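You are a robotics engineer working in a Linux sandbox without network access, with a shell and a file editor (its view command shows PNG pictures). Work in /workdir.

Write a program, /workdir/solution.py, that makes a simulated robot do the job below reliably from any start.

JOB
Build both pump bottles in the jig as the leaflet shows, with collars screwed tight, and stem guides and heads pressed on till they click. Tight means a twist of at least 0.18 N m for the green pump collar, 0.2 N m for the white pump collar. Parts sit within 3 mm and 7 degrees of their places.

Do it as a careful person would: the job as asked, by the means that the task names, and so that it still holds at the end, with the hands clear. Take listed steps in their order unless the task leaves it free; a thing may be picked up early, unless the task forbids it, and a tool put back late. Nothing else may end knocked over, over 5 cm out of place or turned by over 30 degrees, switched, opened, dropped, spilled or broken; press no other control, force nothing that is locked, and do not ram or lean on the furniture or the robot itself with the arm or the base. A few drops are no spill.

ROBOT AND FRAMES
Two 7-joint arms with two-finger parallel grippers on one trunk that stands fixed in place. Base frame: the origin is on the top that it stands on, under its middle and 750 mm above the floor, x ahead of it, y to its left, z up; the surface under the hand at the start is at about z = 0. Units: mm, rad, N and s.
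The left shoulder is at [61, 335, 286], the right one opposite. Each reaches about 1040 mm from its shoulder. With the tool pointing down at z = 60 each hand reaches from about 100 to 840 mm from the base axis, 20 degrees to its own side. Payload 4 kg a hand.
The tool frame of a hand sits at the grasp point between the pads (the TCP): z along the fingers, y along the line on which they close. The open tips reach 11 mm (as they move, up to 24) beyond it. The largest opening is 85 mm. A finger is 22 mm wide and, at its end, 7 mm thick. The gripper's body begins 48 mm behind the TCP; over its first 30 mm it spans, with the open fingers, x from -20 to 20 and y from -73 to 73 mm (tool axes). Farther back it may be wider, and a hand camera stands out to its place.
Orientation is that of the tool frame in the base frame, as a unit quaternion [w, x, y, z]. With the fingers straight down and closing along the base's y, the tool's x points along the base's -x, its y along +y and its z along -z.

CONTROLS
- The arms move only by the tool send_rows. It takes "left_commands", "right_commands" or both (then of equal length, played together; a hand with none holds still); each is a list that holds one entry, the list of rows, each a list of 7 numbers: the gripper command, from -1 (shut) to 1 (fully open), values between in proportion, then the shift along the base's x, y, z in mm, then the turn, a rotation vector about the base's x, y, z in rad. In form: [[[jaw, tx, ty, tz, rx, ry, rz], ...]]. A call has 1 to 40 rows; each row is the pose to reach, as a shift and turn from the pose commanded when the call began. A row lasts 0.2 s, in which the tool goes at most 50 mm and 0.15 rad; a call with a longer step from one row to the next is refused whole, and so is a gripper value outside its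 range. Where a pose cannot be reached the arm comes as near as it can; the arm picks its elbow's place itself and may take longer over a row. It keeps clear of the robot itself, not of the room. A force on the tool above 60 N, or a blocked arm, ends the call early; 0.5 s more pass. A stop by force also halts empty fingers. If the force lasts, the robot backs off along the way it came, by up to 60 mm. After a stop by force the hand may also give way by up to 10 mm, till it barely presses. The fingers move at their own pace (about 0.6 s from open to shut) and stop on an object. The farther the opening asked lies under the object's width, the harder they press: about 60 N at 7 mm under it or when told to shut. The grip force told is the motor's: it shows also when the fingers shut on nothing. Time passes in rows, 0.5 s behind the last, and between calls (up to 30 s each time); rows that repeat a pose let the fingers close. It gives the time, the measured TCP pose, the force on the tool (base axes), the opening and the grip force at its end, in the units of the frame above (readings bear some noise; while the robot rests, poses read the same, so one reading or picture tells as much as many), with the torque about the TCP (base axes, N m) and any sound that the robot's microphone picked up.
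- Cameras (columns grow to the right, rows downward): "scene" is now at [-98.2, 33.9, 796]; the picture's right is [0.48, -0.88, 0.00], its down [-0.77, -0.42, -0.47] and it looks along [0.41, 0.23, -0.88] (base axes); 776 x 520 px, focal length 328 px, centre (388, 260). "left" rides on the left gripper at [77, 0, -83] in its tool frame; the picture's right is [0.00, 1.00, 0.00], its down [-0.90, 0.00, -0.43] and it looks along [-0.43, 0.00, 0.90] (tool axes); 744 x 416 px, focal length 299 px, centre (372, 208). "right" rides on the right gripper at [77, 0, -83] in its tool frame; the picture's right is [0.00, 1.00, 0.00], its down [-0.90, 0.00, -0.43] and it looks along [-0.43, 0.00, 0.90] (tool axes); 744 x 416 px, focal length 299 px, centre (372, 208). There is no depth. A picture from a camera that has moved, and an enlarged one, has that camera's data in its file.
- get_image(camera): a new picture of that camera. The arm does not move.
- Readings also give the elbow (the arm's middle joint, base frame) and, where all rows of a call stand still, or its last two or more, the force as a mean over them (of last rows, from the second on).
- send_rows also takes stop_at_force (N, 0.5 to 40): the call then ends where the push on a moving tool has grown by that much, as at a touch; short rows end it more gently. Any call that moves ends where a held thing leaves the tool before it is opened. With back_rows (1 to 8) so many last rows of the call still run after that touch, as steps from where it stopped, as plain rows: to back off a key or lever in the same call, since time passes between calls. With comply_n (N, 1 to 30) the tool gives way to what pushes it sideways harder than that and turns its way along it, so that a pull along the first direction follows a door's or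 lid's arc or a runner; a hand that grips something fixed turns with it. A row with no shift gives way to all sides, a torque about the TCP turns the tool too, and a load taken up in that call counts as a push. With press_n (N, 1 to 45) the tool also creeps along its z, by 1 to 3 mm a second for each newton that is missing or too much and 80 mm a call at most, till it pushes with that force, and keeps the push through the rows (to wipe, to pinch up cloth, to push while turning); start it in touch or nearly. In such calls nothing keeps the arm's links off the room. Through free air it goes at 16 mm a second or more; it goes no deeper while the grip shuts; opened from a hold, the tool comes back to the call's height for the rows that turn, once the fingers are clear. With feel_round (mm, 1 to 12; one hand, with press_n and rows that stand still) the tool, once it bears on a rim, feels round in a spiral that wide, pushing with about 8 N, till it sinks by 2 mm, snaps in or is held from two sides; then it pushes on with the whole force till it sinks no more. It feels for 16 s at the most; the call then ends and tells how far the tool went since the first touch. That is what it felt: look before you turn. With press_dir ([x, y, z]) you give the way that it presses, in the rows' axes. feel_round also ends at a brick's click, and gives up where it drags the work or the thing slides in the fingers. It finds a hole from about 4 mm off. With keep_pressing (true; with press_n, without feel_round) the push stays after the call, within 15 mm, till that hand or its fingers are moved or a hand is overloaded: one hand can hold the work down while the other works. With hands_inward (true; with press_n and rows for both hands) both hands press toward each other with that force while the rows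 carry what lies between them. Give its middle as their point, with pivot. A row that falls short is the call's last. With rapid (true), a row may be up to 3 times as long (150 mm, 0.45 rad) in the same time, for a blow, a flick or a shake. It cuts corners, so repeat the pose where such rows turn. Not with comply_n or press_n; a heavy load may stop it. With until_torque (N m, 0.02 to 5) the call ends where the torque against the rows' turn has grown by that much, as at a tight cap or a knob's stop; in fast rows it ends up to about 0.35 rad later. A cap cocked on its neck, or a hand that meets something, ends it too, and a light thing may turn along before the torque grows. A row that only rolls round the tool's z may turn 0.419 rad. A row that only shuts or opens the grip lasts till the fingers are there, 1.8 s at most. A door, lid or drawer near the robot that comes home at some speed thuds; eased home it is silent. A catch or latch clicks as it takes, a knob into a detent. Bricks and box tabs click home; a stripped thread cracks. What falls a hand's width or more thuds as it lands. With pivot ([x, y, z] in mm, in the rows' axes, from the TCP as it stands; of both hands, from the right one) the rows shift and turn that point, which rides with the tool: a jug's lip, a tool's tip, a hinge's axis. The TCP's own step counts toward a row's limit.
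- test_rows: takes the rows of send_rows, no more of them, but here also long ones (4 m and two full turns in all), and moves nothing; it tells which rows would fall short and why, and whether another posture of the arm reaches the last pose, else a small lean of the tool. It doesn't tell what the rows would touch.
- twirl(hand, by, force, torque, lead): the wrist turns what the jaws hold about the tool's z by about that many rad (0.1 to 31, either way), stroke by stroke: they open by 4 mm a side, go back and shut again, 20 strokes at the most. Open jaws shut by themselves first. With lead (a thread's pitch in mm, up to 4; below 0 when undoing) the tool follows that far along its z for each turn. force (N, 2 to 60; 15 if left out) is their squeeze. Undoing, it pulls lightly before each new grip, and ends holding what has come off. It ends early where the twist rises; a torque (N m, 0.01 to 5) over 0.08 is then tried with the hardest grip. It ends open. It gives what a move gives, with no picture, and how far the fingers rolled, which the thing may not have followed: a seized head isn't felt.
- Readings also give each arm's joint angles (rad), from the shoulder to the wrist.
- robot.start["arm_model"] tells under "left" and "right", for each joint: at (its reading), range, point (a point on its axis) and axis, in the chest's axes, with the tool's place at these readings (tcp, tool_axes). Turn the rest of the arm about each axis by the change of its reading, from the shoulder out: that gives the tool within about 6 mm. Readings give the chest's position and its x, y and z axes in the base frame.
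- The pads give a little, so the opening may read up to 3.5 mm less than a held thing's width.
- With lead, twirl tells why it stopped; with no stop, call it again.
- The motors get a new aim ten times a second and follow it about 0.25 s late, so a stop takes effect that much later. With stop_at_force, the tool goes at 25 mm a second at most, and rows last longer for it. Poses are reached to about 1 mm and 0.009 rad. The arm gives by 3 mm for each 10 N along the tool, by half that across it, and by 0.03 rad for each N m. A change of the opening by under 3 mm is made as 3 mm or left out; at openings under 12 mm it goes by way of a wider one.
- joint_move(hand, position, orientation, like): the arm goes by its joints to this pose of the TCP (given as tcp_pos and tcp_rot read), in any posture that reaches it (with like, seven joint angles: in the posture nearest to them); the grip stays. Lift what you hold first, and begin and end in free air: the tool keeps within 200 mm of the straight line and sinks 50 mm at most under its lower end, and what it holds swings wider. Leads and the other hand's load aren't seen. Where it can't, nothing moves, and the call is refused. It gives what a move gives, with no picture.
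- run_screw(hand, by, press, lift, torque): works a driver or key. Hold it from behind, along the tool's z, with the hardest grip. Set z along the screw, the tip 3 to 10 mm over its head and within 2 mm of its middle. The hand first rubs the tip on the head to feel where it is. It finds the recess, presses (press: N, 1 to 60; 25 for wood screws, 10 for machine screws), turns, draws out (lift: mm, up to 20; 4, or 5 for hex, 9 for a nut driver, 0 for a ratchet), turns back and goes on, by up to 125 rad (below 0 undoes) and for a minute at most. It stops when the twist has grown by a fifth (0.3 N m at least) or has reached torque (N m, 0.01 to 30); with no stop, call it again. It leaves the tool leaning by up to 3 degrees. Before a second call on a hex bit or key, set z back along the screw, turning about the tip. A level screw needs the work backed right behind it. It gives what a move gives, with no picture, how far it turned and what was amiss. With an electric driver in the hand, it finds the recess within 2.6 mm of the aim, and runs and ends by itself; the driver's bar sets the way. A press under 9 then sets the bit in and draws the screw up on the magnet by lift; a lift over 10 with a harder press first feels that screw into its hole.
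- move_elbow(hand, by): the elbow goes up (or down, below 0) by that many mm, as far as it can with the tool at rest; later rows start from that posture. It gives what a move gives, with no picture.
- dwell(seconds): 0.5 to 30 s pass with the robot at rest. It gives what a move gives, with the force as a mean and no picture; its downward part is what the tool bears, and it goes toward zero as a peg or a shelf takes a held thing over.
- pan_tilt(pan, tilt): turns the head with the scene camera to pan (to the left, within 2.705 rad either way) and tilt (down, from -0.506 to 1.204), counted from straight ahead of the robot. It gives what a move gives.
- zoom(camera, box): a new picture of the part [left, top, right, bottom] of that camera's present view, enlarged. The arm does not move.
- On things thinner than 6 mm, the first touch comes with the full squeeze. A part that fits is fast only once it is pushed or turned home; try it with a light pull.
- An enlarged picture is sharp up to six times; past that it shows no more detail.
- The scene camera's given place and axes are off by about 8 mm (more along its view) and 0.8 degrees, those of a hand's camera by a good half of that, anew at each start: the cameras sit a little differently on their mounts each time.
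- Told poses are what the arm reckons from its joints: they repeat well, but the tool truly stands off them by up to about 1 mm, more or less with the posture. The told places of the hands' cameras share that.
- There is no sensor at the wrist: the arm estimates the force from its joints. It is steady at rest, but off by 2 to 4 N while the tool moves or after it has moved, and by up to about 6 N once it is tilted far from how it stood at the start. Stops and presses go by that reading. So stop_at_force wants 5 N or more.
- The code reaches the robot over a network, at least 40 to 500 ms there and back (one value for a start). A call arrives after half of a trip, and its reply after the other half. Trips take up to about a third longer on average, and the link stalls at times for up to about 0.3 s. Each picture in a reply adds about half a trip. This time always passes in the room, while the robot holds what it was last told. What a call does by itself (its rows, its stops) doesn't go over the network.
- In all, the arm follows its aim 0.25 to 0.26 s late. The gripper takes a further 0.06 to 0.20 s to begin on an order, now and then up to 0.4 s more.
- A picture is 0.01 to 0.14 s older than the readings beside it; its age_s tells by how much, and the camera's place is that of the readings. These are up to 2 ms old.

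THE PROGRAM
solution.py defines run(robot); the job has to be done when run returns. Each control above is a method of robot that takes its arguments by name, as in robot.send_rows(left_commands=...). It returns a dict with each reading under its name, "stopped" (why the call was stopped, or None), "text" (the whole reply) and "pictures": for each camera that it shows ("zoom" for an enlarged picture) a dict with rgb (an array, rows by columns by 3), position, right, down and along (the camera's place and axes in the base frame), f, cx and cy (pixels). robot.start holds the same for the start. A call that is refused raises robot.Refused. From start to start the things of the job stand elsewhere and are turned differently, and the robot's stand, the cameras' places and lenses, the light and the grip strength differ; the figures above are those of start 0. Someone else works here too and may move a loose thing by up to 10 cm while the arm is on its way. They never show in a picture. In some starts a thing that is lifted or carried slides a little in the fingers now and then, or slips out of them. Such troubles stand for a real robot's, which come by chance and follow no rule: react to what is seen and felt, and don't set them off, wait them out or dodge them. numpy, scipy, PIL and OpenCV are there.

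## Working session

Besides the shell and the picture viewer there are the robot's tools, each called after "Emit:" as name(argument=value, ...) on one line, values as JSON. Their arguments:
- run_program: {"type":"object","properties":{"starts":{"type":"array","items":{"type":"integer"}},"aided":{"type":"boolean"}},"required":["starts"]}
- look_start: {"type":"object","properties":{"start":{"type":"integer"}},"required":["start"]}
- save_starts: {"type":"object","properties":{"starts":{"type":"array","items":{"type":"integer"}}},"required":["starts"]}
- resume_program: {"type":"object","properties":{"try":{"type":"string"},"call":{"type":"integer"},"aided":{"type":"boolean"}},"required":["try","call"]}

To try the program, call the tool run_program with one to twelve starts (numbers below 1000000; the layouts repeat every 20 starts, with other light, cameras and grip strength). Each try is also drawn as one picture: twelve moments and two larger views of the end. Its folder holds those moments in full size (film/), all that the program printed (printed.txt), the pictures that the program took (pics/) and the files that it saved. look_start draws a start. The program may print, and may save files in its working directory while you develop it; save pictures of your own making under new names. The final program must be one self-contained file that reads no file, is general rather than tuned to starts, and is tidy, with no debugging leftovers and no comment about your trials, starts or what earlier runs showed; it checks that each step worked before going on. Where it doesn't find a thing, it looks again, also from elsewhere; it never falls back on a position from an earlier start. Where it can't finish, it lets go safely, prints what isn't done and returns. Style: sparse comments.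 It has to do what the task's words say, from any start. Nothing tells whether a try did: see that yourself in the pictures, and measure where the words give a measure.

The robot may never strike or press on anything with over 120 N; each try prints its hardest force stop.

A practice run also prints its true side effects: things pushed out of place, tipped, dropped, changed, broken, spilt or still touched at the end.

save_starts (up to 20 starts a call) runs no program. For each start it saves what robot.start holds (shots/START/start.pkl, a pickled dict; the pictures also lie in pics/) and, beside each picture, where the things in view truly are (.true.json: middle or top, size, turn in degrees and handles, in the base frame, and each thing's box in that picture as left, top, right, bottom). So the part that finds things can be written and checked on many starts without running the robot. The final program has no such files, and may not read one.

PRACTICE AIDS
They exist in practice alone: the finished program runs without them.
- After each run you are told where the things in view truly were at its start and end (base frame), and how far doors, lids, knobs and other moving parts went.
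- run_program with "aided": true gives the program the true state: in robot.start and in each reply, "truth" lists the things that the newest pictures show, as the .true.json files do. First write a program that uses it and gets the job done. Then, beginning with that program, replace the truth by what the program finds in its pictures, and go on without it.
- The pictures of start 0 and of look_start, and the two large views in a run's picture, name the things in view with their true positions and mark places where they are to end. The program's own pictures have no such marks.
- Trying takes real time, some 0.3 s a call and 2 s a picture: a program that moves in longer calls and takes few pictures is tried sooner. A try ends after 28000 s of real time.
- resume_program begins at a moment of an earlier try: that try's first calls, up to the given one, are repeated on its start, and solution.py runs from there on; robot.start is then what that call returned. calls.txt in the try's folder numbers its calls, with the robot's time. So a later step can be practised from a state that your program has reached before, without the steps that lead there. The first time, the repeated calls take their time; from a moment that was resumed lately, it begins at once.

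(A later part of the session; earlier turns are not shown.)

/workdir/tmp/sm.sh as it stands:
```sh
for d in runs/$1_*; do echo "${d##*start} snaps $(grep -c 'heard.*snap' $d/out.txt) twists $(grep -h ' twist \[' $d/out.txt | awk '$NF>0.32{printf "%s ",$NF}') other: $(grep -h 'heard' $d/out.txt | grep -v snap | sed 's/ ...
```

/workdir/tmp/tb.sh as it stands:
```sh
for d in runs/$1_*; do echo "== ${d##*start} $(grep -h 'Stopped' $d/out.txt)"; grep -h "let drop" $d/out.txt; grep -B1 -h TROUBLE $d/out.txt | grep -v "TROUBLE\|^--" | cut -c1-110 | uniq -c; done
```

Emit:
run_program(starts=[544,545,546,547,548,549,550,551,552,553,554,555])

```text
start 544: the program ran to its end; ended at 1443 s after 602 calls; force stops 0; side effects: none; picture: runs/039_start544/film.png
truly, at the start (base frame, mm): empty blue bottle middle [230.0, 406.0, 67.0], turned -128.0 degrees; pump chamber middle [406.0, 486.0, 78.0], turned 2.0 degrees; valve ball middle [252.0, 85.0, 17.0], turned 0.0 degrees; pump spring middle [327.0, 49.0, 21.0], turned -125.0 degrees; pump piston middle [344.0, -21.0, 27.0], turned 175.0 degrees; empty brown bottle middle [338.0, 513.0, 67.0], turned 85.0 degrees; pump chamber middle [409.0, 417.0, 78.0], turned 2.0 degrees; valve ball middle [252.0, 25.0, 17.0], turned 0.0 degrees; pump spring middle [395.0, 38.0, 21.0], turned -92.0 degrees; pump piston middle [249.0, 115.0, 33.0], turned -92.0 degrees; green pump collar middle [300.0, 129.0, 13.0], turned -173.0 degrees; green stem guide middle [371.0, 114.0, 12.0], turned 86.0 degrees; green spout head middle [452.0, 37.0, 23.0], turned -90.0 degrees; white pump collar middle [308.0, -7.0, 14.0], turned 2.0 degrees; white stem guide middle [395.0, -18.0, 6.0], turned 32.0 degrees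; white spout head middle [452.0, 97.0, 23.0], turned -90.0 degrees
truly, at the end (base frame, mm): empty blue bottle middle [277.0, 297.0, 69.0], turned -129.0 degrees; pump chamber middle [277.0, 203.0, 79.0], turned -31.0 degrees; pump spring middle [278.0, 204.0, 104.0], turned -123.0 degrees; empty brown bottle middle [277.0, 204.0, 69.0], turned 38.0 degrees; pump chamber middle [278.0, 297.0, 79.0], turned -14.0 degrees; pump spring middle [278.0, 297.0, 104.0], turned -86.0 degrees; green pump collar middle [277.0, 297.0, 124.0], turned -26.0 degrees; green stem guide middle [278.0, 297.0, 140.0], turned 86.0 degrees; green spout head middle [277.0, 309.0, 170.0], turned -90.0 degrees; white pump collar middle [277.0, 204.0, 124.0], turned 147.0 degrees; white stem guide middle [277.0, 203.0, 140.0], turned 2.0 degrees; white spout head middle [277.0, 216.0, 170.0], turned -89.0 degrees
Both pumps are built.
[603 1442s] cpu 234

start 545: the program ran to its end; ended at 1206 s after 538 calls; force stops 0; side effects: none; picture: runs/039_start545/film.png
truly, at the start (base frame, mm): empty blue bottle middle [169.0, 313.0, 65.0], turned 175.0 degrees; pump chamber middle [365.0, 385.0, 78.0], turned 5.0 degrees; pump spring middle [237.0, -114.0, 15.0], turned 134.0 degrees; pump piston middle [221.0, -31.0, 33.0], turned 98.0 degrees; empty brown bottle middle [207.0, 398.0, 67.0], turned 91.0 degrees; pump chamber middle [371.0, 315.0, 78.0], turned 5.0 degrees; pump spring middle [244.0, 20.0, 21.0], turned 53.0 degrees; pump piston middle [257.0, -27.0, 33.0], turned 29.0 degrees; green pump collar middle [397.0, -122.0, 9.0], turned -145.0 degrees; green stem guide middle [357.0, -10.0, 12.0], turned -4.0 degrees; green spout head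 middle [393.0, -61.0, 23.0], turned -94.0 degrees; white pump collar middle [317.0, -8.0, 15.0], turned -4.0 degrees; white stem guide middle [310.0, -46.0, 12.0], turned -94.0 degrees; white spout head middle [397.0, -1.0, 23.0], turned -94.0 degrees; dust cap middle [655.0, 451.0, 108.0], turned -82.0 degrees; white spray button middle [655.0, 451.0, 109.0], slid to -0.0 (shut 0.0, open 6.0)
truly, at the end (base frame, mm): empty blue bottle middle [228.0, 197.0, 69.0], turned 173.0 degrees; pump chamber middle [228.0, 102.0, 79.0], turned -25.0 degrees; empty brown bottle middle [228.0, 102.0, 69.0], turned 111.0 degrees; pump chamber middle [228.0, 197.0, 79.0], turned 54.0 degrees; green pump collar middle [228.0, 197.0, 124.0], turned 40.0 degrees; green stem guide middle [228.0, 197.0, 140.0], turned 42.0 degrees; green spout head middle [228.0, 209.0, 170.0], turned -90.0 degrees; white pump collar middle [228.0, 102.0, 124.0], turned 114.0 degrees; white stem guide middle [228.0, 102.0, 140.0], turned -48.0 degrees; white spout head middle [228.0, 115.0, 170.0], turned -90.0 degrees
truly, parts that move: white spray button slides from 0 (shut) to 6 (open) mm: -0 at the start, -0 to -0 on the way, -0 at the end; black spray button slides from 0 (shut) to 6 (open) mm: -0 at the start, -0 to -0 on the way, -0 at the end
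Both pumps are built.
[539 1206s] cpu 230

start 546: the program ran to its end; ended at 1355 s after 632 calls; force stops 0; side effects: none; picture: runs/039_start546/film.png
truly, at the start (base frame, mm): empty blue bottle middle [221.0, 449.0, 65.0], turned -163.0 degrees; pump chamber middle [423.0, 485.0, 78.0], turned 0.0 degrees; valve ball middle [252.0, 85.0, 17.0], turned 0.0 degrees; pump spring middle [440.0, -21.0, 7.0], turned 179.0 degrees; pump piston middle [280.0, 144.0, 21.0], turned -73.0 degrees; empty brown bottle middle [328.0, 487.0, 67.0], turned 0.0 degrees; pump chamber middle [423.0, 415.0, 78.0], turned 0.0 degrees; valve ball middle [252.0, 25.0, 17.0], turned 0.0 degrees; pump spring middle [232.0, 59.0, 21.0], turned 165.0 degrees; pump piston middle [308.0, 27.0, 33.0], turned -21.0 degrees; green pump collar middle [361.0, -8.0, 14.0], turned 43.0 degrees; green stem guide middle [412.0, 85.0, 12.0], turned 0.0 degrees; green spout head middle [452.0, 37.0, 23.0], turned -90.0 degrees; white pump collar middle [372.0, 85.0, 15.0], turned 0.0 degrees; white stem guide middle [412.0, 25.0, 12.0], turned 0.0 degrees; white spout head middle [452.0, 97.0, 23.0], turned -90.0 degrees
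truly, at the end (base frame, mm): empty blue bottle middle [278.0, 298.0, 69.0], turned -165.0 degrees; pump chamber middle [278.0, 202.0, 79.0], turned -6.0 degrees; valve ball middle [278.0, 202.0, 89.0], turned 28.0 degrees; pump spring middle [278.0, 202.0, 104.0], turned -111.0 degrees; pump piston middle [277.0, 202.0, 140.0], turned -80.0 degrees; empty brown bottle middle [277.0, 203.0, 69.0], turned 0.0 degrees; pump chamber middle [278.0, 298.0, 79.0], turned 0.0 degrees; valve ball middle [278.0, 298.0, 89.0], turned 106.0 degrees; pump spring middle [278.0, 299.0, 104.0], turned -124.0 degrees; pump piston middle [278.0, 298.0, 140.0], turned -36.0 degrees; green pump collar middle [278.0, 298.0, 124.0], turned -168.0 degrees; green stem guide middle [278.0, 298.0, 140.0], turned 74.0 degrees; green spout head middle [278.0, 310.0, 170.0], turned -90.0 degrees; white pump collar middle [277.0, 203.0, 124.0], turned 179.0 degrees; white stem guide middle [278.0, 202.0, 140.0], turned 30.0 degrees; white spout head middle [278.0, 214.0, 170.0], turned -90.0 degrees
Both pumps are built.
[633 1355s] cpu 256

start 547: the program ran to its end; ended at 1270 s after 608 calls; force stops 0; side effects: none; picture: runs/039_start547/film.png
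truly, at the start (base frame, mm): empty blue bottle middle [199.0, 401.0, 67.0], turned -79.0 degrees; pump chamber middle [374.0, 478.0, 78.0], turned -6.0 degrees; pump spring middle [268.0, 10.0, 21.0], turned 40.0 degrees; pump piston middle [303.0, 28.0, 33.0], turned 111.0 degrees; empty brown bottle middle [245.0, 495.0, 67.0], turned 82.0 degrees; pump chamber middle [367.0, 408.0, 78.0], turned -6.0 degrees; pump spring middle [307.0, -19.0, 7.0], turned -177.0 degrees; pump piston middle [276.0, 118.0, 33.0], turned 178.0 degrees; green pump collar middle [204.0, -25.0, 9.0], turned -62.0 degrees; green stem guide middle [282.0, 84.0, 12.0], turned 2.0 degrees; green spout head middle [402.0, 37.0, 23.0], turned -90.0 degrees; white pump collar middle [322.0, 85.0, 15.0], turned 0.0 degrees; white stem guide middle [346.0, -7.0, 10.0], turned -92.0 degrees; white spout head middle [242.0, 91.0, 17.0], turned 89.0 degrees; pump parts board middle [302.0, 60.0, 10.0], turned -90.0 degrees; pump leaflet middle [581.0, 163.0, 133.0], turned -80.0 degrees
truly, at the end (base frame, mm): empty blue bottle middle [229.0, 298.0, 69.0], turned -81.0 degrees; pump chamber middle [228.0, 203.0, 79.0], turned -116.0 degrees; pump piston middle [228.0, 203.0, 140.0], turned 104.0 degrees; empty brown bottle middle [227.0, 203.0, 69.0], turned -54.0 degrees; pump chamber middle [229.0, 298.0, 79.0], turned 19.0 degrees; pump piston middle [229.0, 298.0, 140.0], turned 154.0 degrees; green pump collar middle [229.0, 298.0, 124.0], turned 41.0 degrees; green stem guide middle [229.0, 298.0, 140.0], turned 46.0 degrees; green spout head middle [229.0, 310.0, 170.0], turned -90.0 degrees; white pump collar middle [227.0, 203.0, 124.0], turned 163.0 degrees; white stem guide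 middle [228.0, 203.0, 140.0], turned -58.0 degrees; white spout head middle [228.0, 216.0, 170.0], turned -90.0 degrees
truly, parts that move: black spray button slides from 0 (shut) to 6 (open) mm: -0 at the start, -0 to -0 on the way, -0 at the end; green pump head slides from 0 (shut) to 11 (open) mm: -0 at the start, -0 to -0 on the way, -0 at the end; pink spray button slides from 0 (shut) to 6 (open) mm: -0 at the start, -0 to -0 on the way, -0 at the end
Both pumps are built.
[609 1270s] cpu 238

start 548: the program ran to its end; ended at 1373 s after 634 calls; force stops 0; side effects: none; picture: runs/039_start548/film.png
truly, at the start (base frame, mm): empty blue bottle middle [220.0, 433.0, 64.0], turned -176.0 degrees; pump chamber middle [423.0, 485.0, 78.0], turned 0.0 degrees; valve ball middle [252.0, 85.0, 17.0], turned 0.0 degrees; pump spring middle [369.0, -18.0, 15.0], turned 59.0 degrees; pump piston middle [285.0, 144.0, 21.0], turned 114.0 degrees; empty brown bottle middle [346.0, 495.0, 67.0], turned 102.0 degrees; pump chamber middle [423.0, 415.0, 78.0], turned 0.0 degrees; valve ball middle [252.0, 25.0, 17.0], turned 0.0 degrees; pump spring middle [322.0, 138.0, 7.0], turned 5.0 degrees; pump piston middle [332.0, 25.0, 35.0], turned 0.0 degrees; green pump collar middle [380.0, 128.0, 14.0], turned 21.0 degrees; green stem guide middle [317.0, -19.0, 6.0], turned 40.0 degrees; green spout head middle [446.0, -30.0, 11.0], turned 101.0 degrees; white pump collar middle [236.0, -11.0, 13.0], turned -104.0 degrees; white stem guide middle [331.0, 65.0, 12.0], turned -175.0 degrees; white spout head middle [420.0, 47.0, 17.0], turned -49.0 degrees
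truly, at the end (base frame, mm): empty blue bottle middle [278.0, 298.0, 69.0], turned 170.0 degrees; pump chamber middle [278.0, 203.0, 79.0], turned -113.0 degrees; valve ball middle [278.0, 203.0, 89.0], turned 22.0 degrees; pump piston middle [278.0, 203.0, 140.0], turned 75.0 degrees; empty brown bottle middle [278.0, 202.0, 69.0], turned -21.0 degrees; pump chamber middle [278.0, 298.0, 79.0], turned -29.0 degrees; pump spring middle [278.0, 204.0, 104.0], turned 8.0 degrees; pump piston middle [278.0, 298.0, 140.0], turned 13.0 degrees; green pump collar middle [278.0, 298.0, 124.0], turned 112.0 degrees; green stem guide middle [278.0, 298.0, 140.0], turned 25.0 degrees; green spout head middle [278.0, 310.0, 170.0], turned -90.0 degrees; white pump collar middle [278.0, 202.0, 124.0], turned 67.0 degrees; white stem guide middle [278.0, 203.0, 140.0], turned 138.0 degrees; white spout head middle [278.0, 215.0, 170.0], turned -90.0 degrees
Both pumps are built.
[635 1372s] cpu 335

start 549: the program ran to its end; ended at 1248 s after 569 calls; force stops 0; side effects: none; picture: runs/039_start549/film.png
truly, at the start (base frame, mm): empty blue bottle middle [247.0, 389.0, 67.0], turned 93.0 degrees; pump chamber middle [429.0, 489.0, 78.0], turned 1.0 degrees; valve ball middle [252.0, 85.0, 17.0], turned 0.0 degrees; pump spring middle [413.0, 74.0, 21.0], turned -19.0 degrees; pump piston middle [360.0, 127.0, 27.0], turned -153.0 degrees; empty brown bottle middle [279.0, 469.0, 67.0], turned -12.0 degrees; pump chamber middle [430.0, 419.0, 78.0], turned 1.0 degrees; valve ball middle [252.0, 25.0, 17.0], turned 0.0 degrees; pump spring middle [231.0, 59.0, 21.0], turned -47.0 degrees; pump piston middle [273.0, -13.0, 27.0], turned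 150.0 degrees; green pump collar middle [372.0, 25.0, 15.0], turned 0.0 degrees; green stem guide middle [294.0, 126.0, 11.0], turned 167.0 degrees; green spout head middle [311.0, 36.0, 17.0], turned -1.0 degrees; white pump collar middle [372.0, 85.0, 15.0], turned 0.0 degrees; white stem guide middle [351.0, -26.0, 6.0], turned -101.0 degrees; white spout head middle [452.0, 97.0, 23.0], turned -90.0 degrees
truly, at the end (base frame, mm): empty blue bottle middle [278.0, 298.0, 69.0], turned 110.0 degrees; pump chamber middle [277.0, 203.0, 79.0], turned -32.0 degrees; valve ball middle [277.0, 203.0, 89.0], turned -39.0 degrees; pump spring middle [279.0, 298.0, 104.0], turned -62.0 degrees; pump piston middle [278.0, 298.0, 140.0], turned -174.0 degrees; empty brown bottle middle [277.0, 203.0, 69.0], turned -43.0 degrees; pump chamber middle [279.0, 298.0, 79.0], turned -22.0 degrees; valve ball middle [279.0, 298.0, 89.0], turned -1.0 degrees; pump spring middle [277.0, 204.0, 104.0], turned -76.0 degrees; pump piston middle [277.0, 203.0, 140.0], turned 117.0 degrees; green pump collar middle [278.0, 298.0, 124.0], turned 124.0 degrees; green stem guide middle [279.0, 298.0, 140.0], turned -141.0 degrees; green spout head middle [278.0, 310.0, 170.0], turned -90.0 degrees; white pump collar middle [277.0, 203.0, 124.0], turned 123.0 degrees; white stem guide middle [277.0, 203.0, 140.0], turned -100.0 degrees; white spout head middle [277.0, 216.0, 170.0], turned -90.0 degrees
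Both pumps are built.
[570 1248s] cpu 243

start 550: the program ran to its end; ended at 1442 s after 640 calls; force stops 0; side effects: none; picture: runs/039_start550/film.png
truly, at the start (base frame, mm): empty blue bottle middle [354.0, 446.0, 67.0], turned 164.0 degrees; pump chamber middle [430.0, 528.0, 78.0], turned 3.0 degrees; valve ball middle [252.0, 135.0, 17.0], turned 0.0 degrees; pump spring middle [261.0, 25.0, 15.0], turned 98.0 degrees; pump piston middle [370.0, 167.0, 33.0], turned -31.0 degrees; empty brown bottle middle [335.0, 525.0, 67.0], turned 3.0 degrees; pump chamber middle [434.0, 458.0, 78.0], turned 3.0 degrees; valve ball middle [252.0, 75.0, 17.0], turned 0.0 degrees; pump spring middle [404.0, 190.0, 7.0], turned 0.0 degrees; pump piston middle [271.0, 184.0, 6.0], turned 109.0 degrees; green pump collar middle [434.0, 27.0, 9.0], turned -86.0 degrees; green stem guide middle [412.0, 135.0, 12.0], turned 0.0 degrees; green spout head middle [452.0, 87.0, 23.0], turned -90.0 degrees; white pump collar middle [322.0, 35.0, 12.0], turned -168.0 degrees; white stem guide middle [379.0, 41.0, 10.0], turned -34.0 degrees; white spout head middle [325.0, 92.0, 17.0], turned -20.0 degrees
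truly, at the end (base frame, mm): empty blue bottle middle [279.0, 347.0, 69.0], turned 148.0 degrees; pump chamber middle [279.0, 253.0, 79.0], turned -18.0 degrees; valve ball middle [279.0, 253.0, 89.0], turned -23.0 degrees; pump spring middle [278.0, 348.0, 104.0], turned 94.0 degrees; pump piston middle [278.0, 347.0, 140.0], turned -38.0 degrees; empty brown bottle middle [279.0, 254.0, 69.0], turned -12.0 degrees; pump chamber middle [279.0, 348.0, 79.0], turned -13.0 degrees; valve ball middle [279.0, 348.0, 89.0], turned 70.0 degrees; pump spring middle [279.0, 255.0, 104.0], turned 8.0 degrees; pump piston middle [279.0, 253.0, 140.0], turned -23.0 degrees; green pump collar middle [279.0, 347.0, 124.0], turned 105.0 degrees; green stem guide middle [279.0, 348.0, 140.0], turned -30.0 degrees; green spout head middle [278.0, 360.0, 170.0], turned -90.0 degrees; white pump collar middle [279.0, 254.0, 124.0], turned -34.0 degrees; white stem guide middle [279.0, 253.0, 140.0], turned -65.0 degrees; white spout head middle [279.0, 266.0, 170.0], turned -90.0 degrees
Both pumps are built.
[641 1442s] cpu 241

start 551: the program ran to its end; ended at 1475 s after 649 calls; force stops 0; side effects: none; picture: runs/039_start551/film.png
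truly, at the start (base frame, mm): empty blue bottle middle [243.0, 440.0, 67.0], turned 150.0 degrees; pump chamber middle [408.0, 491.0, 78.0], turned 3.0 degrees; valve ball middle [252.0, 85.0, 17.0], turned 0.0 degrees; pump spring middle [286.0, -12.0, 15.0], turned 102.0 degrees; pump piston middle [388.0, 0.0, 33.0], turned 147.0 degrees; empty brown bottle middle [340.0, 497.0, 67.0], turned 131.0 degrees; pump chamber middle [411.0, 421.0, 78.0], turned 3.0 degrees; valve ball middle [252.0, 25.0, 17.0], turned 0.0 degrees; pump spring middle [405.0, 139.0, 7.0], turned -1.0 degrees; pump piston middle [447.0, -25.0, 27.0], turned 7.0 degrees; green pump collar middle [302.0, 44.0, 15.0], turned -76.0 degrees; green stem guide middle [347.0, -6.0, 11.0], turned -168.0 degrees; green spout head middle [452.0, 37.0, 23.0], turned -90.0 degrees; white pump collar middle [294.0, 129.0, 13.0], turned -9.0 degrees; white stem guide middle [354.0, 127.0, 10.0], turned -87.0 degrees; white spout head middle [452.0, 97.0, 23.0], turned -90.0 degrees
truly, at the end (base frame, mm): empty blue bottle middle [279.0, 297.0, 69.0], turned 136.0 degrees; pump chamber middle [278.0, 203.0, 79.0], turned -44.0 degrees; empty brown bottle middle [278.0, 203.0, 69.0], turned 68.0 degrees; pump chamber middle [279.0, 297.0, 79.0], turned -20.0 degrees; pump spring middle [278.0, 202.0, 104.0], turned 113.0 degrees; green pump collar middle [279.0, 297.0, 124.0], turned 45.0 degrees; green stem guide middle [279.0, 297.0, 140.0], turned -170.0 degrees; green spout head middle [279.0, 309.0, 170.0], turned -90.0 degrees; white pump collar middle [278.0, 203.0, 124.0], turned 144.0 degrees; white stem guide middle [278.0, 203.0, 140.0], turned -176.0 degrees; white spout head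 middle [279.0, 215.0, 170.0], turned -90.0 degrees
Both pumps are built.
[650 1475s] cpu 204

start 552: the program ran to its end; ended at 1283 s after 595 calls; force stops 0; side effects: none; picture: runs/039_start552/film.png
truly, at the start (base frame, mm): empty blue bottle middle [235.0, 394.0, 67.0], turned -26.0 degrees; pump chamber middle [310.0, 471.0, 78.0], turned -5.0 degrees; pump spring middle [249.0, 63.0, 21.0], turned -125.0 degrees; pump piston middle [307.0, 16.0, 33.0], turned -52.0 degrees; empty brown bottle middle [244.0, 492.0, 67.0], turned -51.0 degrees; pump chamber middle [304.0, 401.0, 78.0], turned -5.0 degrees; pump spring middle [268.0, 138.0, 7.0], turned -8.0 degrees; pump piston middle [136.0, 128.0, 27.0], turned -18.0 degrees; green pump collar middle [245.0, -22.0, 9.0], turned 48.0 degrees; green stem guide middle [156.0, -25.0, 6.0], turned -116.0 degrees; green spout head middle [204.0, 47.0, 17.0], turned -71.0 degrees; white pump collar middle [309.0, 62.0, 15.0], turned -170.0 degrees; white stem guide middle [319.0, -28.0, 6.0], turned 25.0 degrees; white spout head middle [323.0, 124.0, 17.0], turned -62.0 degrees; pump leaflet middle [539.0, 121.0, 133.0], turned -76.0 degrees; pump parts board middle [252.0, 60.0, 10.0], turned -90.0 degrees
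truly, at the end (base frame, mm): empty blue bottle middle [178.0, 297.0, 69.0], turned 0.0 degrees; pump chamber middle [178.0, 204.0, 79.0], turned 22.0 degrees; pump spring middle [177.0, 295.0, 104.0], turned -176.0 degrees; pump piston middle [178.0, 204.0, 140.0], turned -56.0 degrees; empty brown bottle middle [178.0, 203.0, 69.0], turned -143.0 degrees; pump chamber middle [177.0, 296.0, 79.0], turned 16.0 degrees; pump spring middle [177.0, 204.0, 104.0], turned -33.0 degrees; green pump collar middle [178.0, 297.0, 124.0], turned 66.0 degrees; green stem guide middle [177.0, 296.0, 140.0], turned 138.0 degrees; green spout head middle [177.0, 309.0, 170.0], turned -90.0 degrees; white pump collar middle [178.0, 203.0, 124.0], turned 3.0 degrees; white stem guide middle [178.0, 204.0, 140.0], turned 26.0 degrees; white spout head middle [178.0, 216.0, 170.0], turned -91.0 degrees
truly, parts that move: black spray button slides from 0 (shut) to 6 (open) mm: -0 at the start, -0 to -0 on the way, -0 at the end; green pump head slides from 0 (shut) to 11 (open) mm: -0 at the start, -0 to -0 on the way, -0 at the end; green pump swivel turns from 0 (shut) to 90 (open) degrees: 0 at the start, 0 to 0 on the way, 0 at the end
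Both pumps are built.
[596 1283s] cpu 215

start 553: the program ran to its end; ended at 1266 s after 553 calls; force stops 0; side effects: none; picture: runs/039_start553/film.png
truly, at the start (base frame, mm): empty blue bottle middle [310.0, 413.0, 67.0], turned -108.0 degrees; pump chamber middle [395.0, 495.0, 78.0], turned 2.0 degrees; valve ball middle [252.0, 85.0, 17.0], turned 0.0 degrees; pump spring middle [316.0, 61.0, 21.0], turned 133.0 degrees; pump piston middle [247.0, 145.0, 22.0], turned 63.0 degrees; empty brown bottle middle [227.0, 495.0, 67.0], turned -98.0 degrees; pump chamber middle [397.0, 425.0, 78.0], turned 2.0 degrees; valve ball middle [252.0, 25.0, 17.0], turned 0.0 degrees; pump spring middle [362.0, 121.0, 21.0], turned 17.0 degrees; pump piston middle [283.0, -12.0, 27.0], turned -108.0 degrees; green pump collar middle [335.0, -18.0, 9.0], turned -26.0 degrees; green stem guide middle [404.0, -22.0, 6.0], turned -162.0 degrees; green spout head middle [452.0, 37.0, 23.0], turned -90.0 degrees; white pump collar middle [368.0, 32.0, 15.0], turned 168.0 degrees; white stem guide middle [412.0, 25.0, 12.0], turned 0.0 degrees; white spout head middle [452.0, 97.0, 23.0], turned -90.0 degrees
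truly, at the end (base frame, mm): empty blue bottle middle [278.0, 298.0, 69.0], turned -126.0 degrees; pump chamber middle [278.0, 203.0, 79.0], turned -10.0 degrees; pump spring middle [279.0, 203.0, 104.0], turned 134.0 degrees; empty brown bottle middle [278.0, 204.0, 69.0], turned -128.0 degrees; pump chamber middle [278.0, 298.0, 79.0], turned -15.0 degrees; pump spring middle [277.0, 297.0, 104.0], turned 76.0 degrees; green pump collar middle [278.0, 298.0, 124.0], turned 115.0 degrees; green stem guide middle [278.0, 298.0, 140.0], turned -161.0 degrees; green spout head middle [278.0, 310.0, 170.0], turned -90.0 degrees; white pump collar middle [278.0, 204.0, 124.0], turned -27.0 degrees; white stem guide middle [278.0, 203.0, 140.0], turned 0.0 degrees; white spout head middle [278.0, 216.0, 170.0], turned -90.0 degrees
Both pumps are built.
[554 1266s] cpu 220

start 554: the program ran to its end; ended at 1142 s after 355 calls; force stops 0; side effects: none; picture: runs/039_start554/film.png
truly, at the start (base frame, mm): empty blue bottle middle [415.0, 339.0, 61.0], turned 87.0 degrees; pump chamber middle [423.0, 485.0, 78.0], turned 0.0 degrees; valve ball middle [252.0, 85.0, 17.0], turned 0.0 degrees; pump spring middle [279.0, 4.0, 21.0], turned -102.0 degrees; pump piston middle [248.0, 52.0, 33.0], turned -66.0 degrees; empty brown bottle middle [323.0, 468.0, 67.0], turned 16.0 degrees; pump chamber middle [423.0, 415.0, 78.0], turned 0.0 degrees; valve ball middle [252.0, 25.0, 17.0], turned 0.0 degrees; pump spring middle [292.0, 85.0, 21.0], turned 0.0 degrees; pump piston middle [316.0, 144.0, 21.0], turned -143.0 degrees; green pump collar middle [323.0, 49.0, 15.0], turned -80.0 degrees; green stem guide middle [412.0, 85.0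, 12.0], turned 0.0 degrees; green spout head middle [452.0, 37.0, 23.0], turned -90.0 degrees; white pump collar middle [363.0, 105.0, 15.0], turned -59.0 degrees; white stem guide middle [411.0, 128.0, 10.0], turned -86.0 degrees; white spout head middle [394.0, -20.0, 11.0], turned 94.0 degrees
truly, at the end (base frame, mm): empty blue bottle middle [274.0, 295.0, 69.0], turned 80.0 degrees; pump chamber middle [261.0, 203.0, 80.0], turned -30.0 degrees; pump spring middle [587.0, -171.0, 7.0], turned 134.0 degrees; pump piston middle [248.0, 52.0, 33.0], turned -66.0 degrees; empty brown bottle middle [261.0, 203.0, 69.0], turned -5.0 degrees; pump chamber middle [274.0, 294.0, 80.0], turned -22.0 degrees; pump piston middle [277.0, 139.0, 6.0], turned 22.0 degrees; green pump collar middle [324.0, 49.0, 15.0], turned -80.0 degrees; green stem guide middle [412.0, 85.0, 12.0], turned 0.0 degrees; green spout head middle [452.0, 37.0, 23.0], turned -90.0 degrees; white pump collar middle [363.0, 105.0, 15.0], turned -59.0 degrees; white stem guide middle [411.0, 128.0, 10.0], turned -86.0 degrees; white spout head middle [394.0, -20.0, 11.0], turned 94.0 degrees
Not done on the brown bottle: spring, piston, collar, guide, head, tightening the collar.
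[356 1141s] cpu 438

start 555: the program ran to its end; ended at 1160 s after 550 calls; force stops 0; side effects: none; picture: runs/039_start555/film.png
truly, at the start (base frame, mm): empty blue bottle middle [232.0, 415.0, 67.0], turned 94.0 degrees; pump chamber middle [356.0, 480.0, 78.0], turned -9.0 degrees; valve ball middle [252.0, 85.0, 17.0], turned 0.0 degrees; pump spring middle [236.0, 112.0, 21.0], turned 115.0 degrees; pump piston middle [302.0, -27.0, 27.0], turned 10.0 degrees; empty brown bottle middle [251.0, 510.0, 67.0], turned 78.0 degrees; pump chamber middle [345.0, 410.0, 78.0], turned -9.0 degrees; valve ball middle [252.0, 25.0, 17.0], turned 0.0 degrees; pump spring middle [322.0, 7.0, 21.0], turned -160.0 degrees; pump piston middle [375.0, 16.0, 33.0], turned 161.0 degrees; green pump collar middle [447.0, -22.0, 9.0], turned 155.0 degrees; green stem guide middle [412.0, 85.0, 12.0], turned 0.0 degrees; green spout head middle [452.0, 37.0, 23.0], turned -90.0 degrees; white pump collar middle [230.0, -19.0, 9.0], turned 53.0 degrees; white stem guide middle [420.0, 128.0, 10.0], turned -116.0 degrees; white spout head middle [332.0, 114.0, 17.0], turned -112.0 degrees
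truly, at the end (base frame, mm): empty blue bottle middle [279.0, 297.0, 69.0], turned 63.0 degrees; pump chamber middle [279.0, 203.0, 79.0], turned -30.0 degrees; empty brown bottle middle [278.0, 202.0, 69.0], turned 33.0 degrees; pump chamber middle [279.0, 297.0, 79.0], turned -24.0 degrees; green pump collar middle [279.0, 297.0, 124.0], turned -71.0 degrees; green stem guide middle [279.0, 297.0, 140.0], turned -15.0 degrees; green spout head middle [279.0, 309.0, 170.0], turned -90.0 degrees; white pump collar middle [278.0, 202.0, 124.0], turned -146.0 degrees; white stem guide middle [279.0, 203.0, 140.0], turned -142.0 degrees; white spout head middle [279.0, 215.0, 170.0], turned -90.0 degrees
Both pumps are built.
[551 1160s] cpu 220
```

```bash
cd /workdir && ls runs | tail -15 && bash tmp/tb.sh 039 2>&1 | tail -40 && wc -l runs/039_start554/out.txt && ls runs/039_start554 | head -20
```

```text
038_start541
038_start542
038_start543
039_start544
039_start545
039_start546
039_start547
039_start548
039_start549
039_start550
039_start551
039_start552
039_start553
039_start554
039_start555
== 544 
[121 366s]    let drop [278.24 296.61  33.59] True
== 545 
== 546 
      1 the spring is not between the fingers
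      1 the piston is not between the fingers
== 547 
      2 the right arm finds no free way
      1 the white guide is not where it was
== 548 
      2 the fingers met something on their way to the spring
== 549 
      1 the green guide is not between the fingers
== 550 
== 551 
== 552 
== 553 
== 554 Stopped: the spring will not go into the brown pump.
      1 the right arm was stopped on its way (stopped (right hand): the held thing left the tool; the commanded pose i
      1 the chamber is not where it was
      1 the right arm was stopped on its way (stopped (right hand): the held thing left the tool; the commanded pose i
      4 the spring cannot be gripped
      1 the fingers met something on their way to the spring
== 555 
142 runs/039_start554/out.txt
calls.txt
film
film.png
log.pkl
out.txt
pics
printed.txt
solution.py
```

```bash
cd /workdir && bash tmp/sm.sh 039 2>&1 | tail -40; wc -l src/*.py
```

```text
544 snaps 4 twists 0.45 0.45  other:  headslant 0.00 0.00 
545 snaps 4 twists 0.45 0.49  other:  headslant 0.00 0.00 
546 snaps 4 twists 0.52 0.36  other:  headslant 0.00 0.00 
547 snaps 4 twists 0.66 0.46  other:  headslant 0.00 0.20 
548 snaps 4 twists 0.34 0.4  other:  headslant 0.00 0.00 
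549 snaps 4 twists 0.38 0.42  other:  headslant 0.00 0.00 
550 snaps 4 twists 0.4 0.39  other:  headslant 0.00 0.00 
551 snaps 4 twists 0.4 0.45  other:  headslant 0.00 0.00 
552 snaps 4 twists 0.44 0.39  other:  headslant 0.20 0.00 
553 snaps 4 twists 0.5 0.35  other:  headslant 0.00 0.00 
554 snaps 0 twists  other:  2 thud', 'stop 1 thud']  headslant 
555 snaps 4 twists 0.38 0.47  other:  headslant 0.00 0.20 
   215 src/a_geom.py
   169 src/b_view.py
   172 src/c_parts.py
   381 src/d_fit.py
   273 src/e_arm.py
   276 src/f_plan.py
   353 src/g_room.py
   595 src/h_job.py
    35 src/spy.py
  2469 total
```

```bash
cd /workdir && cut -c1-260 runs/039_start554/out.txt
```

```text
[4 17s] cal right [216.66 127.95 170.96] [ 1.36  0.52 -0.    1.64 -0.22  0.95  1.48] True
[6 20s] cal right [216.01 295.54 170.7 ] [ 1.42  0.88 -0.01  0.94 -0.19  1.28  1.46] True
[9 32s] cal right [317.5  280.73 170.56] [ 1.07  1.02  0.04  0.64  0.16  1.51 -1.67] True
[11 36s] cal right [324.16 132.84 169.  ] [ 0.95  0.75 -0.    1.22  0.17  1.33 -2.24] True
[11 36s] fit [277.82 296.66 277.69 202.66] [-2.02  3.77 -1.21  0.76 -0.51 -0.54] [ 0.   -0.02 -0.11] 0.228
[19 58s] board [351.75  59.66   0.  ] 0.91 0.0
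[19 58s]    whole True
[19 58s] warmth -0.287
[19 58s] ball [251.94  24.86  13.1 ] 0.7337706565856934
[19 58s] ball [252.26  84.93  13.1 ] 0.8588767528533936
[19 58s] found green guide [411.99  84.54   5.99] [-0.  0.  1.] 0.99
[19 58s] found green collar [322.89  48.63   6.  ] [-0.  0.  1.] 0.98
[19 58s] found green head [451.95  24.52  12.  ] [ 0. -0.  1.] 0.93
[19 58s] found white head [392.81  -8.61  -0.01] [-0. -0.  1.] 0.93
[19 58s] found piston [247.67  51.65   6.01] [0. 0. 1.] 0.92
[19 58s] found white collar [363.02 104.52   5.99] [-0. -0.  1.] 0.89
[19 58s] found white guide [411.18 125.23   4.1 ] [0.   0.34 0.94] 0.85
[19 58s] found piston [317.85 123.92   0.96] [-0.06  0.72  0.69] 0.68
[19 58s] found spring [292.03  83.65   5.51] [-0.  0.  1.] 0.72
[19 58s] found spring [278.76   4.11   5.51] [-0.  0.  1.] 0.7
[22 107s] cal left [331.38 130.57 169.91] [-0.55  0.38 -0.    1.9  -0.1   1.06  2.64] True
[25 113s] cal left [338.53 304.72 166.97] [ 0.63  0.52 -0.98  2.    0.38  1.13  2.6 ] True
[28 123s] cal left [253.87 323.15 176.91] [ 0.2  -0.06 -0.02  2.41 -0.18  0.82  0.29] True
[30 129s] cal left [225.89 137.   170.62] [-0.92  0.01 -0.13  2.39  0.27  0.64 -1.26] True
[30 129s] fit [277.55 296.5  277.46 202.5 ] [ 1.15  0.52  7.02  0.21 -0.02  0.08] [ 0.   -0.05 -0.11] 0.114
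[38 147s] board [ 87.51 174.5    0.  ] 0.0 -12.000000000000002
[38 147s]    whole False
[38 147s] found chamber [422.71 484.62  15.  ] [-0. -0.  1.] 0.91
[38 147s] found chamber [422.71 414.75  15.  ] [-0. -0.  1.] 0.89
[38 147s] found blue bottle [414.07 338.82   0.18] [ 0.   -0.01  1.  ] 0.91
[38 147s] found brown bottle [322.66 468.4    6.1 ] [ 0. -0.  1.] 0.85
[44 187s] take blue bottle left cost 0.5 slant 0.00 37.0 [414.21 339.77   0.17] [ 0.21  0.9  -0.01  0.    0.    0.  ] 0.87
[47 194s]    gap 24.5 42.0 [-0.29 -0.11 69.63]
[51 200s]    in hand False [-0.5  -0.5  -0.03] 0.89
[51 200s]    sight [-0.1  0.1  0. ] 1.0 [277.72 296.76] [126]
[54 211s]    felt [0. 0.] [-0.41 -0.58] 8.2 [2.3 0.8 2.8]
[59 217s]    check blue bottle [ 0.05 -0.36 -3.13  0.01  0.    0.  ] 0.87 fill 0.69
[65 230s] take brown bottle left cost 0.4 slant 0.00 37.0 [322.95 468.54   6.1 ] [ 0.25  0.14 -0.   -0.   -0.   -0.  ] 0.69
[68 237s]    gap 23.5 41.8 [ 0.22 -0.1  69.71]
[72 245s]    in hand False [-1.   1.5  0. ] 0.93
[72 245s]    sight [-0.4  0.2  0. ] 1.0 [277.29 202.86] [110]
[75 255s]    felt [0. 0.] [ 0.37 -0.07] 7.4 [0.9 0.8 5. ]
[81 263s]    check brown bottle [-0.2  -0.63 -3.32  0.01  0.01  0.  ] 0.88 fill 0.87
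[87 275s] take chamber left cost 1.0 slant 0.00 32.6 [422.92 414.85  14.99] [ 0.14  0.13 -0.01 -0.   -0.   -0.  ] 0.84
[90 282s]    gap 19.5 42.2 [ 0.69 -0.   78.91]
[94 288s]    in hand False [-0.5  1.5  0. ] 0.81
[94 288s]    sight [-0.4  0.7  0. ] 0.78 [277.32 297.46] [88]
[97 302s]    felt [0. 0.] [ 0.34 -0.64] 16.6 [2.7 0.6 1.5]
[102 307s]    check chamber [ 0.49 -1.07 -1.57  0.01 -0.    0.  ] 0.9 fill 0.99
[108 318s] take chamber left cost 0.9 slant 0.00 32.6 [422.75 484.36  14.99] [-0.05 -0.25 -0.01 -0.   -0.   -0.  ] 0.81
[111 325s]    gap 18.8 41.6 [ 0.08  0.14 79.01]
[115 333s]    in hand False [ 0.5 -1.   0. ] 0.77
[115 333s]    sight [-0.2  0.1  0. ] 0.83 [277.09 202.96] [88]
[118 346s]    felt [0. 0.] [ 0.05 -0.42] 15.8 [1.8 0.3 6.7]
[124 353s]    check chamber [ 0.42 -0.66 -2.04  0.01 -0.    0.  ] 0.9 fill 0.99
[130 367s] take ball left cost 3.6 slant 0.00 21.8 [251.7   25.3   13.09] [-0.24  0.43 -0.   -0.   -0.   -0.  ] 1.0
[133 374s]    gap 8.8 41.9 [ 0.06 -0.34 22.25]
[137 381s]    in hand False [ 0.  0. -0.] 0.99
[137 381s]    sight [-0.1 -0.5  0. ] 0.89 [277.46 296.54] [82]
[140 387s]    felt [0. 0.] [-0.22  0.28] 141.9 [2.5 1.2 2. ]
[144 392s]    bore ball 1.04
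[151 409s] take ball right cost 4.5 slant 0.00 21.8 [252.33  84.06  13.1 ] [ 0.07 -0.86 -0.   -0.    0.    0.  ] 1.0
[154 416s]    gap 8.8 42.2 [ 0.    0.25 22.15]
[158 423s]    in hand False [ 0.  -0.5 -0. ] 1.0
[158 423s]    sight [ 0.6 -1.1  0. ] 0.91 [277.81 201.8 ] [80]
[161 428s]    felt [0. 0.] [0.24 0.08] 142.5 [1.3 2.  1.5]
[165 433s]    bore ball 1.03
[171 470s] take spring right cost 0.3 slant 0.00 26.6 [278.96   3.26   5.51] [ 0.2  -0.85  0.   -0.    0.   -0.  ] 0.67
[174 477s]    gap 13.5 41.6 [-0.06 -0.05 24.64]
[177 483s]    TEXT joint_move ['heard: thud', 'stopped (right hand): the held thing left the tool; the commanded pose is now the measured one']
the right arm was stopped on its way (stopped (right hand): the held thing left the tool; the commanded pose is now the measured one)
[177 483s] TROUBLE 
[188 512s] board [351.7  60.    0. ] 0.91 0.0
[188 512s]    whole True
[188 512s] warmth -0.286
[196 548s] board [352.51  59.5    0.  ] 0.91 0.0
[196 548s]    whole True
[196 548s] warmth -0.286
[196 548s] found spring [276.92  28.18  12.8 ] [0.24 0.97 0.  ] 0.64
[202 589s] take spring right cost 0.6 slant 0.00 26.6 [292.48  83.86   5.51] [ 0.45  0.21  0.   -0.   -0.   -0.  ] 0.63
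[205 596s]    gap 13.5 41.8 [-0.19  0.02 27.34]
[209 603s]    sight [ 1.2 -1.   0. ] 0.89 [278.66 295.54] [77]
[212 611s]    felt [0. 0.] [ 0.3  -0.04] 127.0 [-0.6  2.1  0.6]
[216 616s]    bore spring 0.76
[222 636s] take spring right cost 7.8 slant 1.32 20.6 [276.29  27.5   12.8 ] [ 0.3  -0.94  0.   -0.    0.   -0.07] 0.5
[225 643s]    gap 13.5 41.6 [13.01  0.05 24.53]
[233 660s]    sight [-0.3  0.4  0. ] 0.56 [277.51 202.2 ] [39, 52]
[236 666s]    felt [0. 0.] [-0.32  0.01] 139.3 [0.5 2.4 1.3]
[238 670s]    felt [ 0.66 -0.25] [1.14 0.24] 139.1 [0.5 3.  2.3]
[240 674s]    felt [ 0.2  -0.67] [ 0.4  -0.27] 139.5 [0.1 3.1 0.2]
[242 678s]    felt [-0.84  0.53] [-0.6   0.83] 139.2 [-0.6  4.5  1.9]
[244 682s]    felt [-0.12 -1.24] [-0.02 -1.08] 139.1 [-1.   2.2  2.2]
[246 686s]    felt [-1.37 -0.23] [-0.93  0.11] 139.2 [-0.9  2.7  2. ]
[248 689s]    felt [ 1.09 -1.24] [ 0.77 -1.  ] 139.1 [0.3 3.7 1.6]
[254 697s]    sight [-1.  -0.4  0. ] 0.29 [276.51 201.8 ] [35, 52]
the chamber is not where it was
[254 697s] TROUBLE 
[257 705s]    TEXT joint_move ['heard: thud', 'stopped (right hand): the held thing left the tool; the commanded pose is now the measured one']
the right arm was stopped on its way (stopped (right hand): the held thing left the tool; the commanded pose is now the measured one)
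[257 705s] TROUBLE 
[258 706s]    TEXT dwell ['heard: thud']
[268 732s] board [ 280.  -389.6    0. ] 0.0 -12.000000000000002
[268 732s]    whole False
[268 732s] found spring [ 576.29 -182.14    6.8 ] [0.7  0.72 0.  ] 0.75
the spring cannot be gripped
[268 732s] TROUBLE 
[278 782s] board [ 336.59 -421.59    0.  ] 0.0 -12.000000000000002
[278 782s]    whole False
[278 782s] found spring [ 597.75 -160.35    6.81] [-0.71 -0.7  -0.  ] 0.7
the spring cannot be gripped
[278 782s] TROUBLE 
[289 832s] board [ 337.26 -420.72    0.  ] 0.0 -12.000000000000002
[289 832s]    whole False
[289 832s] found spring [ 576.42 -181.68    6.8 ] [0.71 0.7  0.  ] 0.73
the spring cannot be gripped
[289 832s] TROUBLE 
[300 882s] board [ 336.94 -421.34    0.  ] 0.0 -12.000000000000002
[300 882s]    whole False
[300 882s] found spring [ 577.   -182.23    6.8 ] [0.68 0.73 0.  ] 0.56
the spring cannot be gripped
[300 882s] TROUBLE 
[311 932s] board [ 337.04 -421.43    0.  ] 0.0 -12.000000000000002
[311 932s]    whole False
[319 964s] board [352.51  59.5    0.  ] 0.91 0.0
[319 964s]    whole True
[319 964s] warmth -0.288
[319 964s] gone piston [317.85 123.92   0.96]
[319 964s] found piston [300.02 125.57   9.71] [-0.86  0.5  -0.12] 0.92
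[329 1014s] board [57.51 -0.5   0.  ] 0.0 -12.000000000000002
[329 1014s]    whole False
[339 1053s] board [345.51  59.5    0.  ] 0.88 0.0
[339 1053s]    whole False
[347 1082s] board [352.51  60.5    0.  ] 0.9 0.0
[347 1082s]    whole False
[347 1082s] found spring [602.99  -0.39   6.8 ] [ 0.08 -1.    0.  ] 0.46
[347 1082s] shove spring 4.3708922361860285 left [ -0. -95.   0.] [-0.    1.   -0.    0.39  0.   -0.92]
the fingers met something on their way to the spring
[351 1131s] TROUBLE 
Stopped: the spring will not go into the brown pump.
Not done on the blue bottle: piston, collar, guide, head, tightening the collar.
Not done on the brown bottle: spring, piston, collar, guide, head, tightening the collar.
[356 1141s] cpu 438
```

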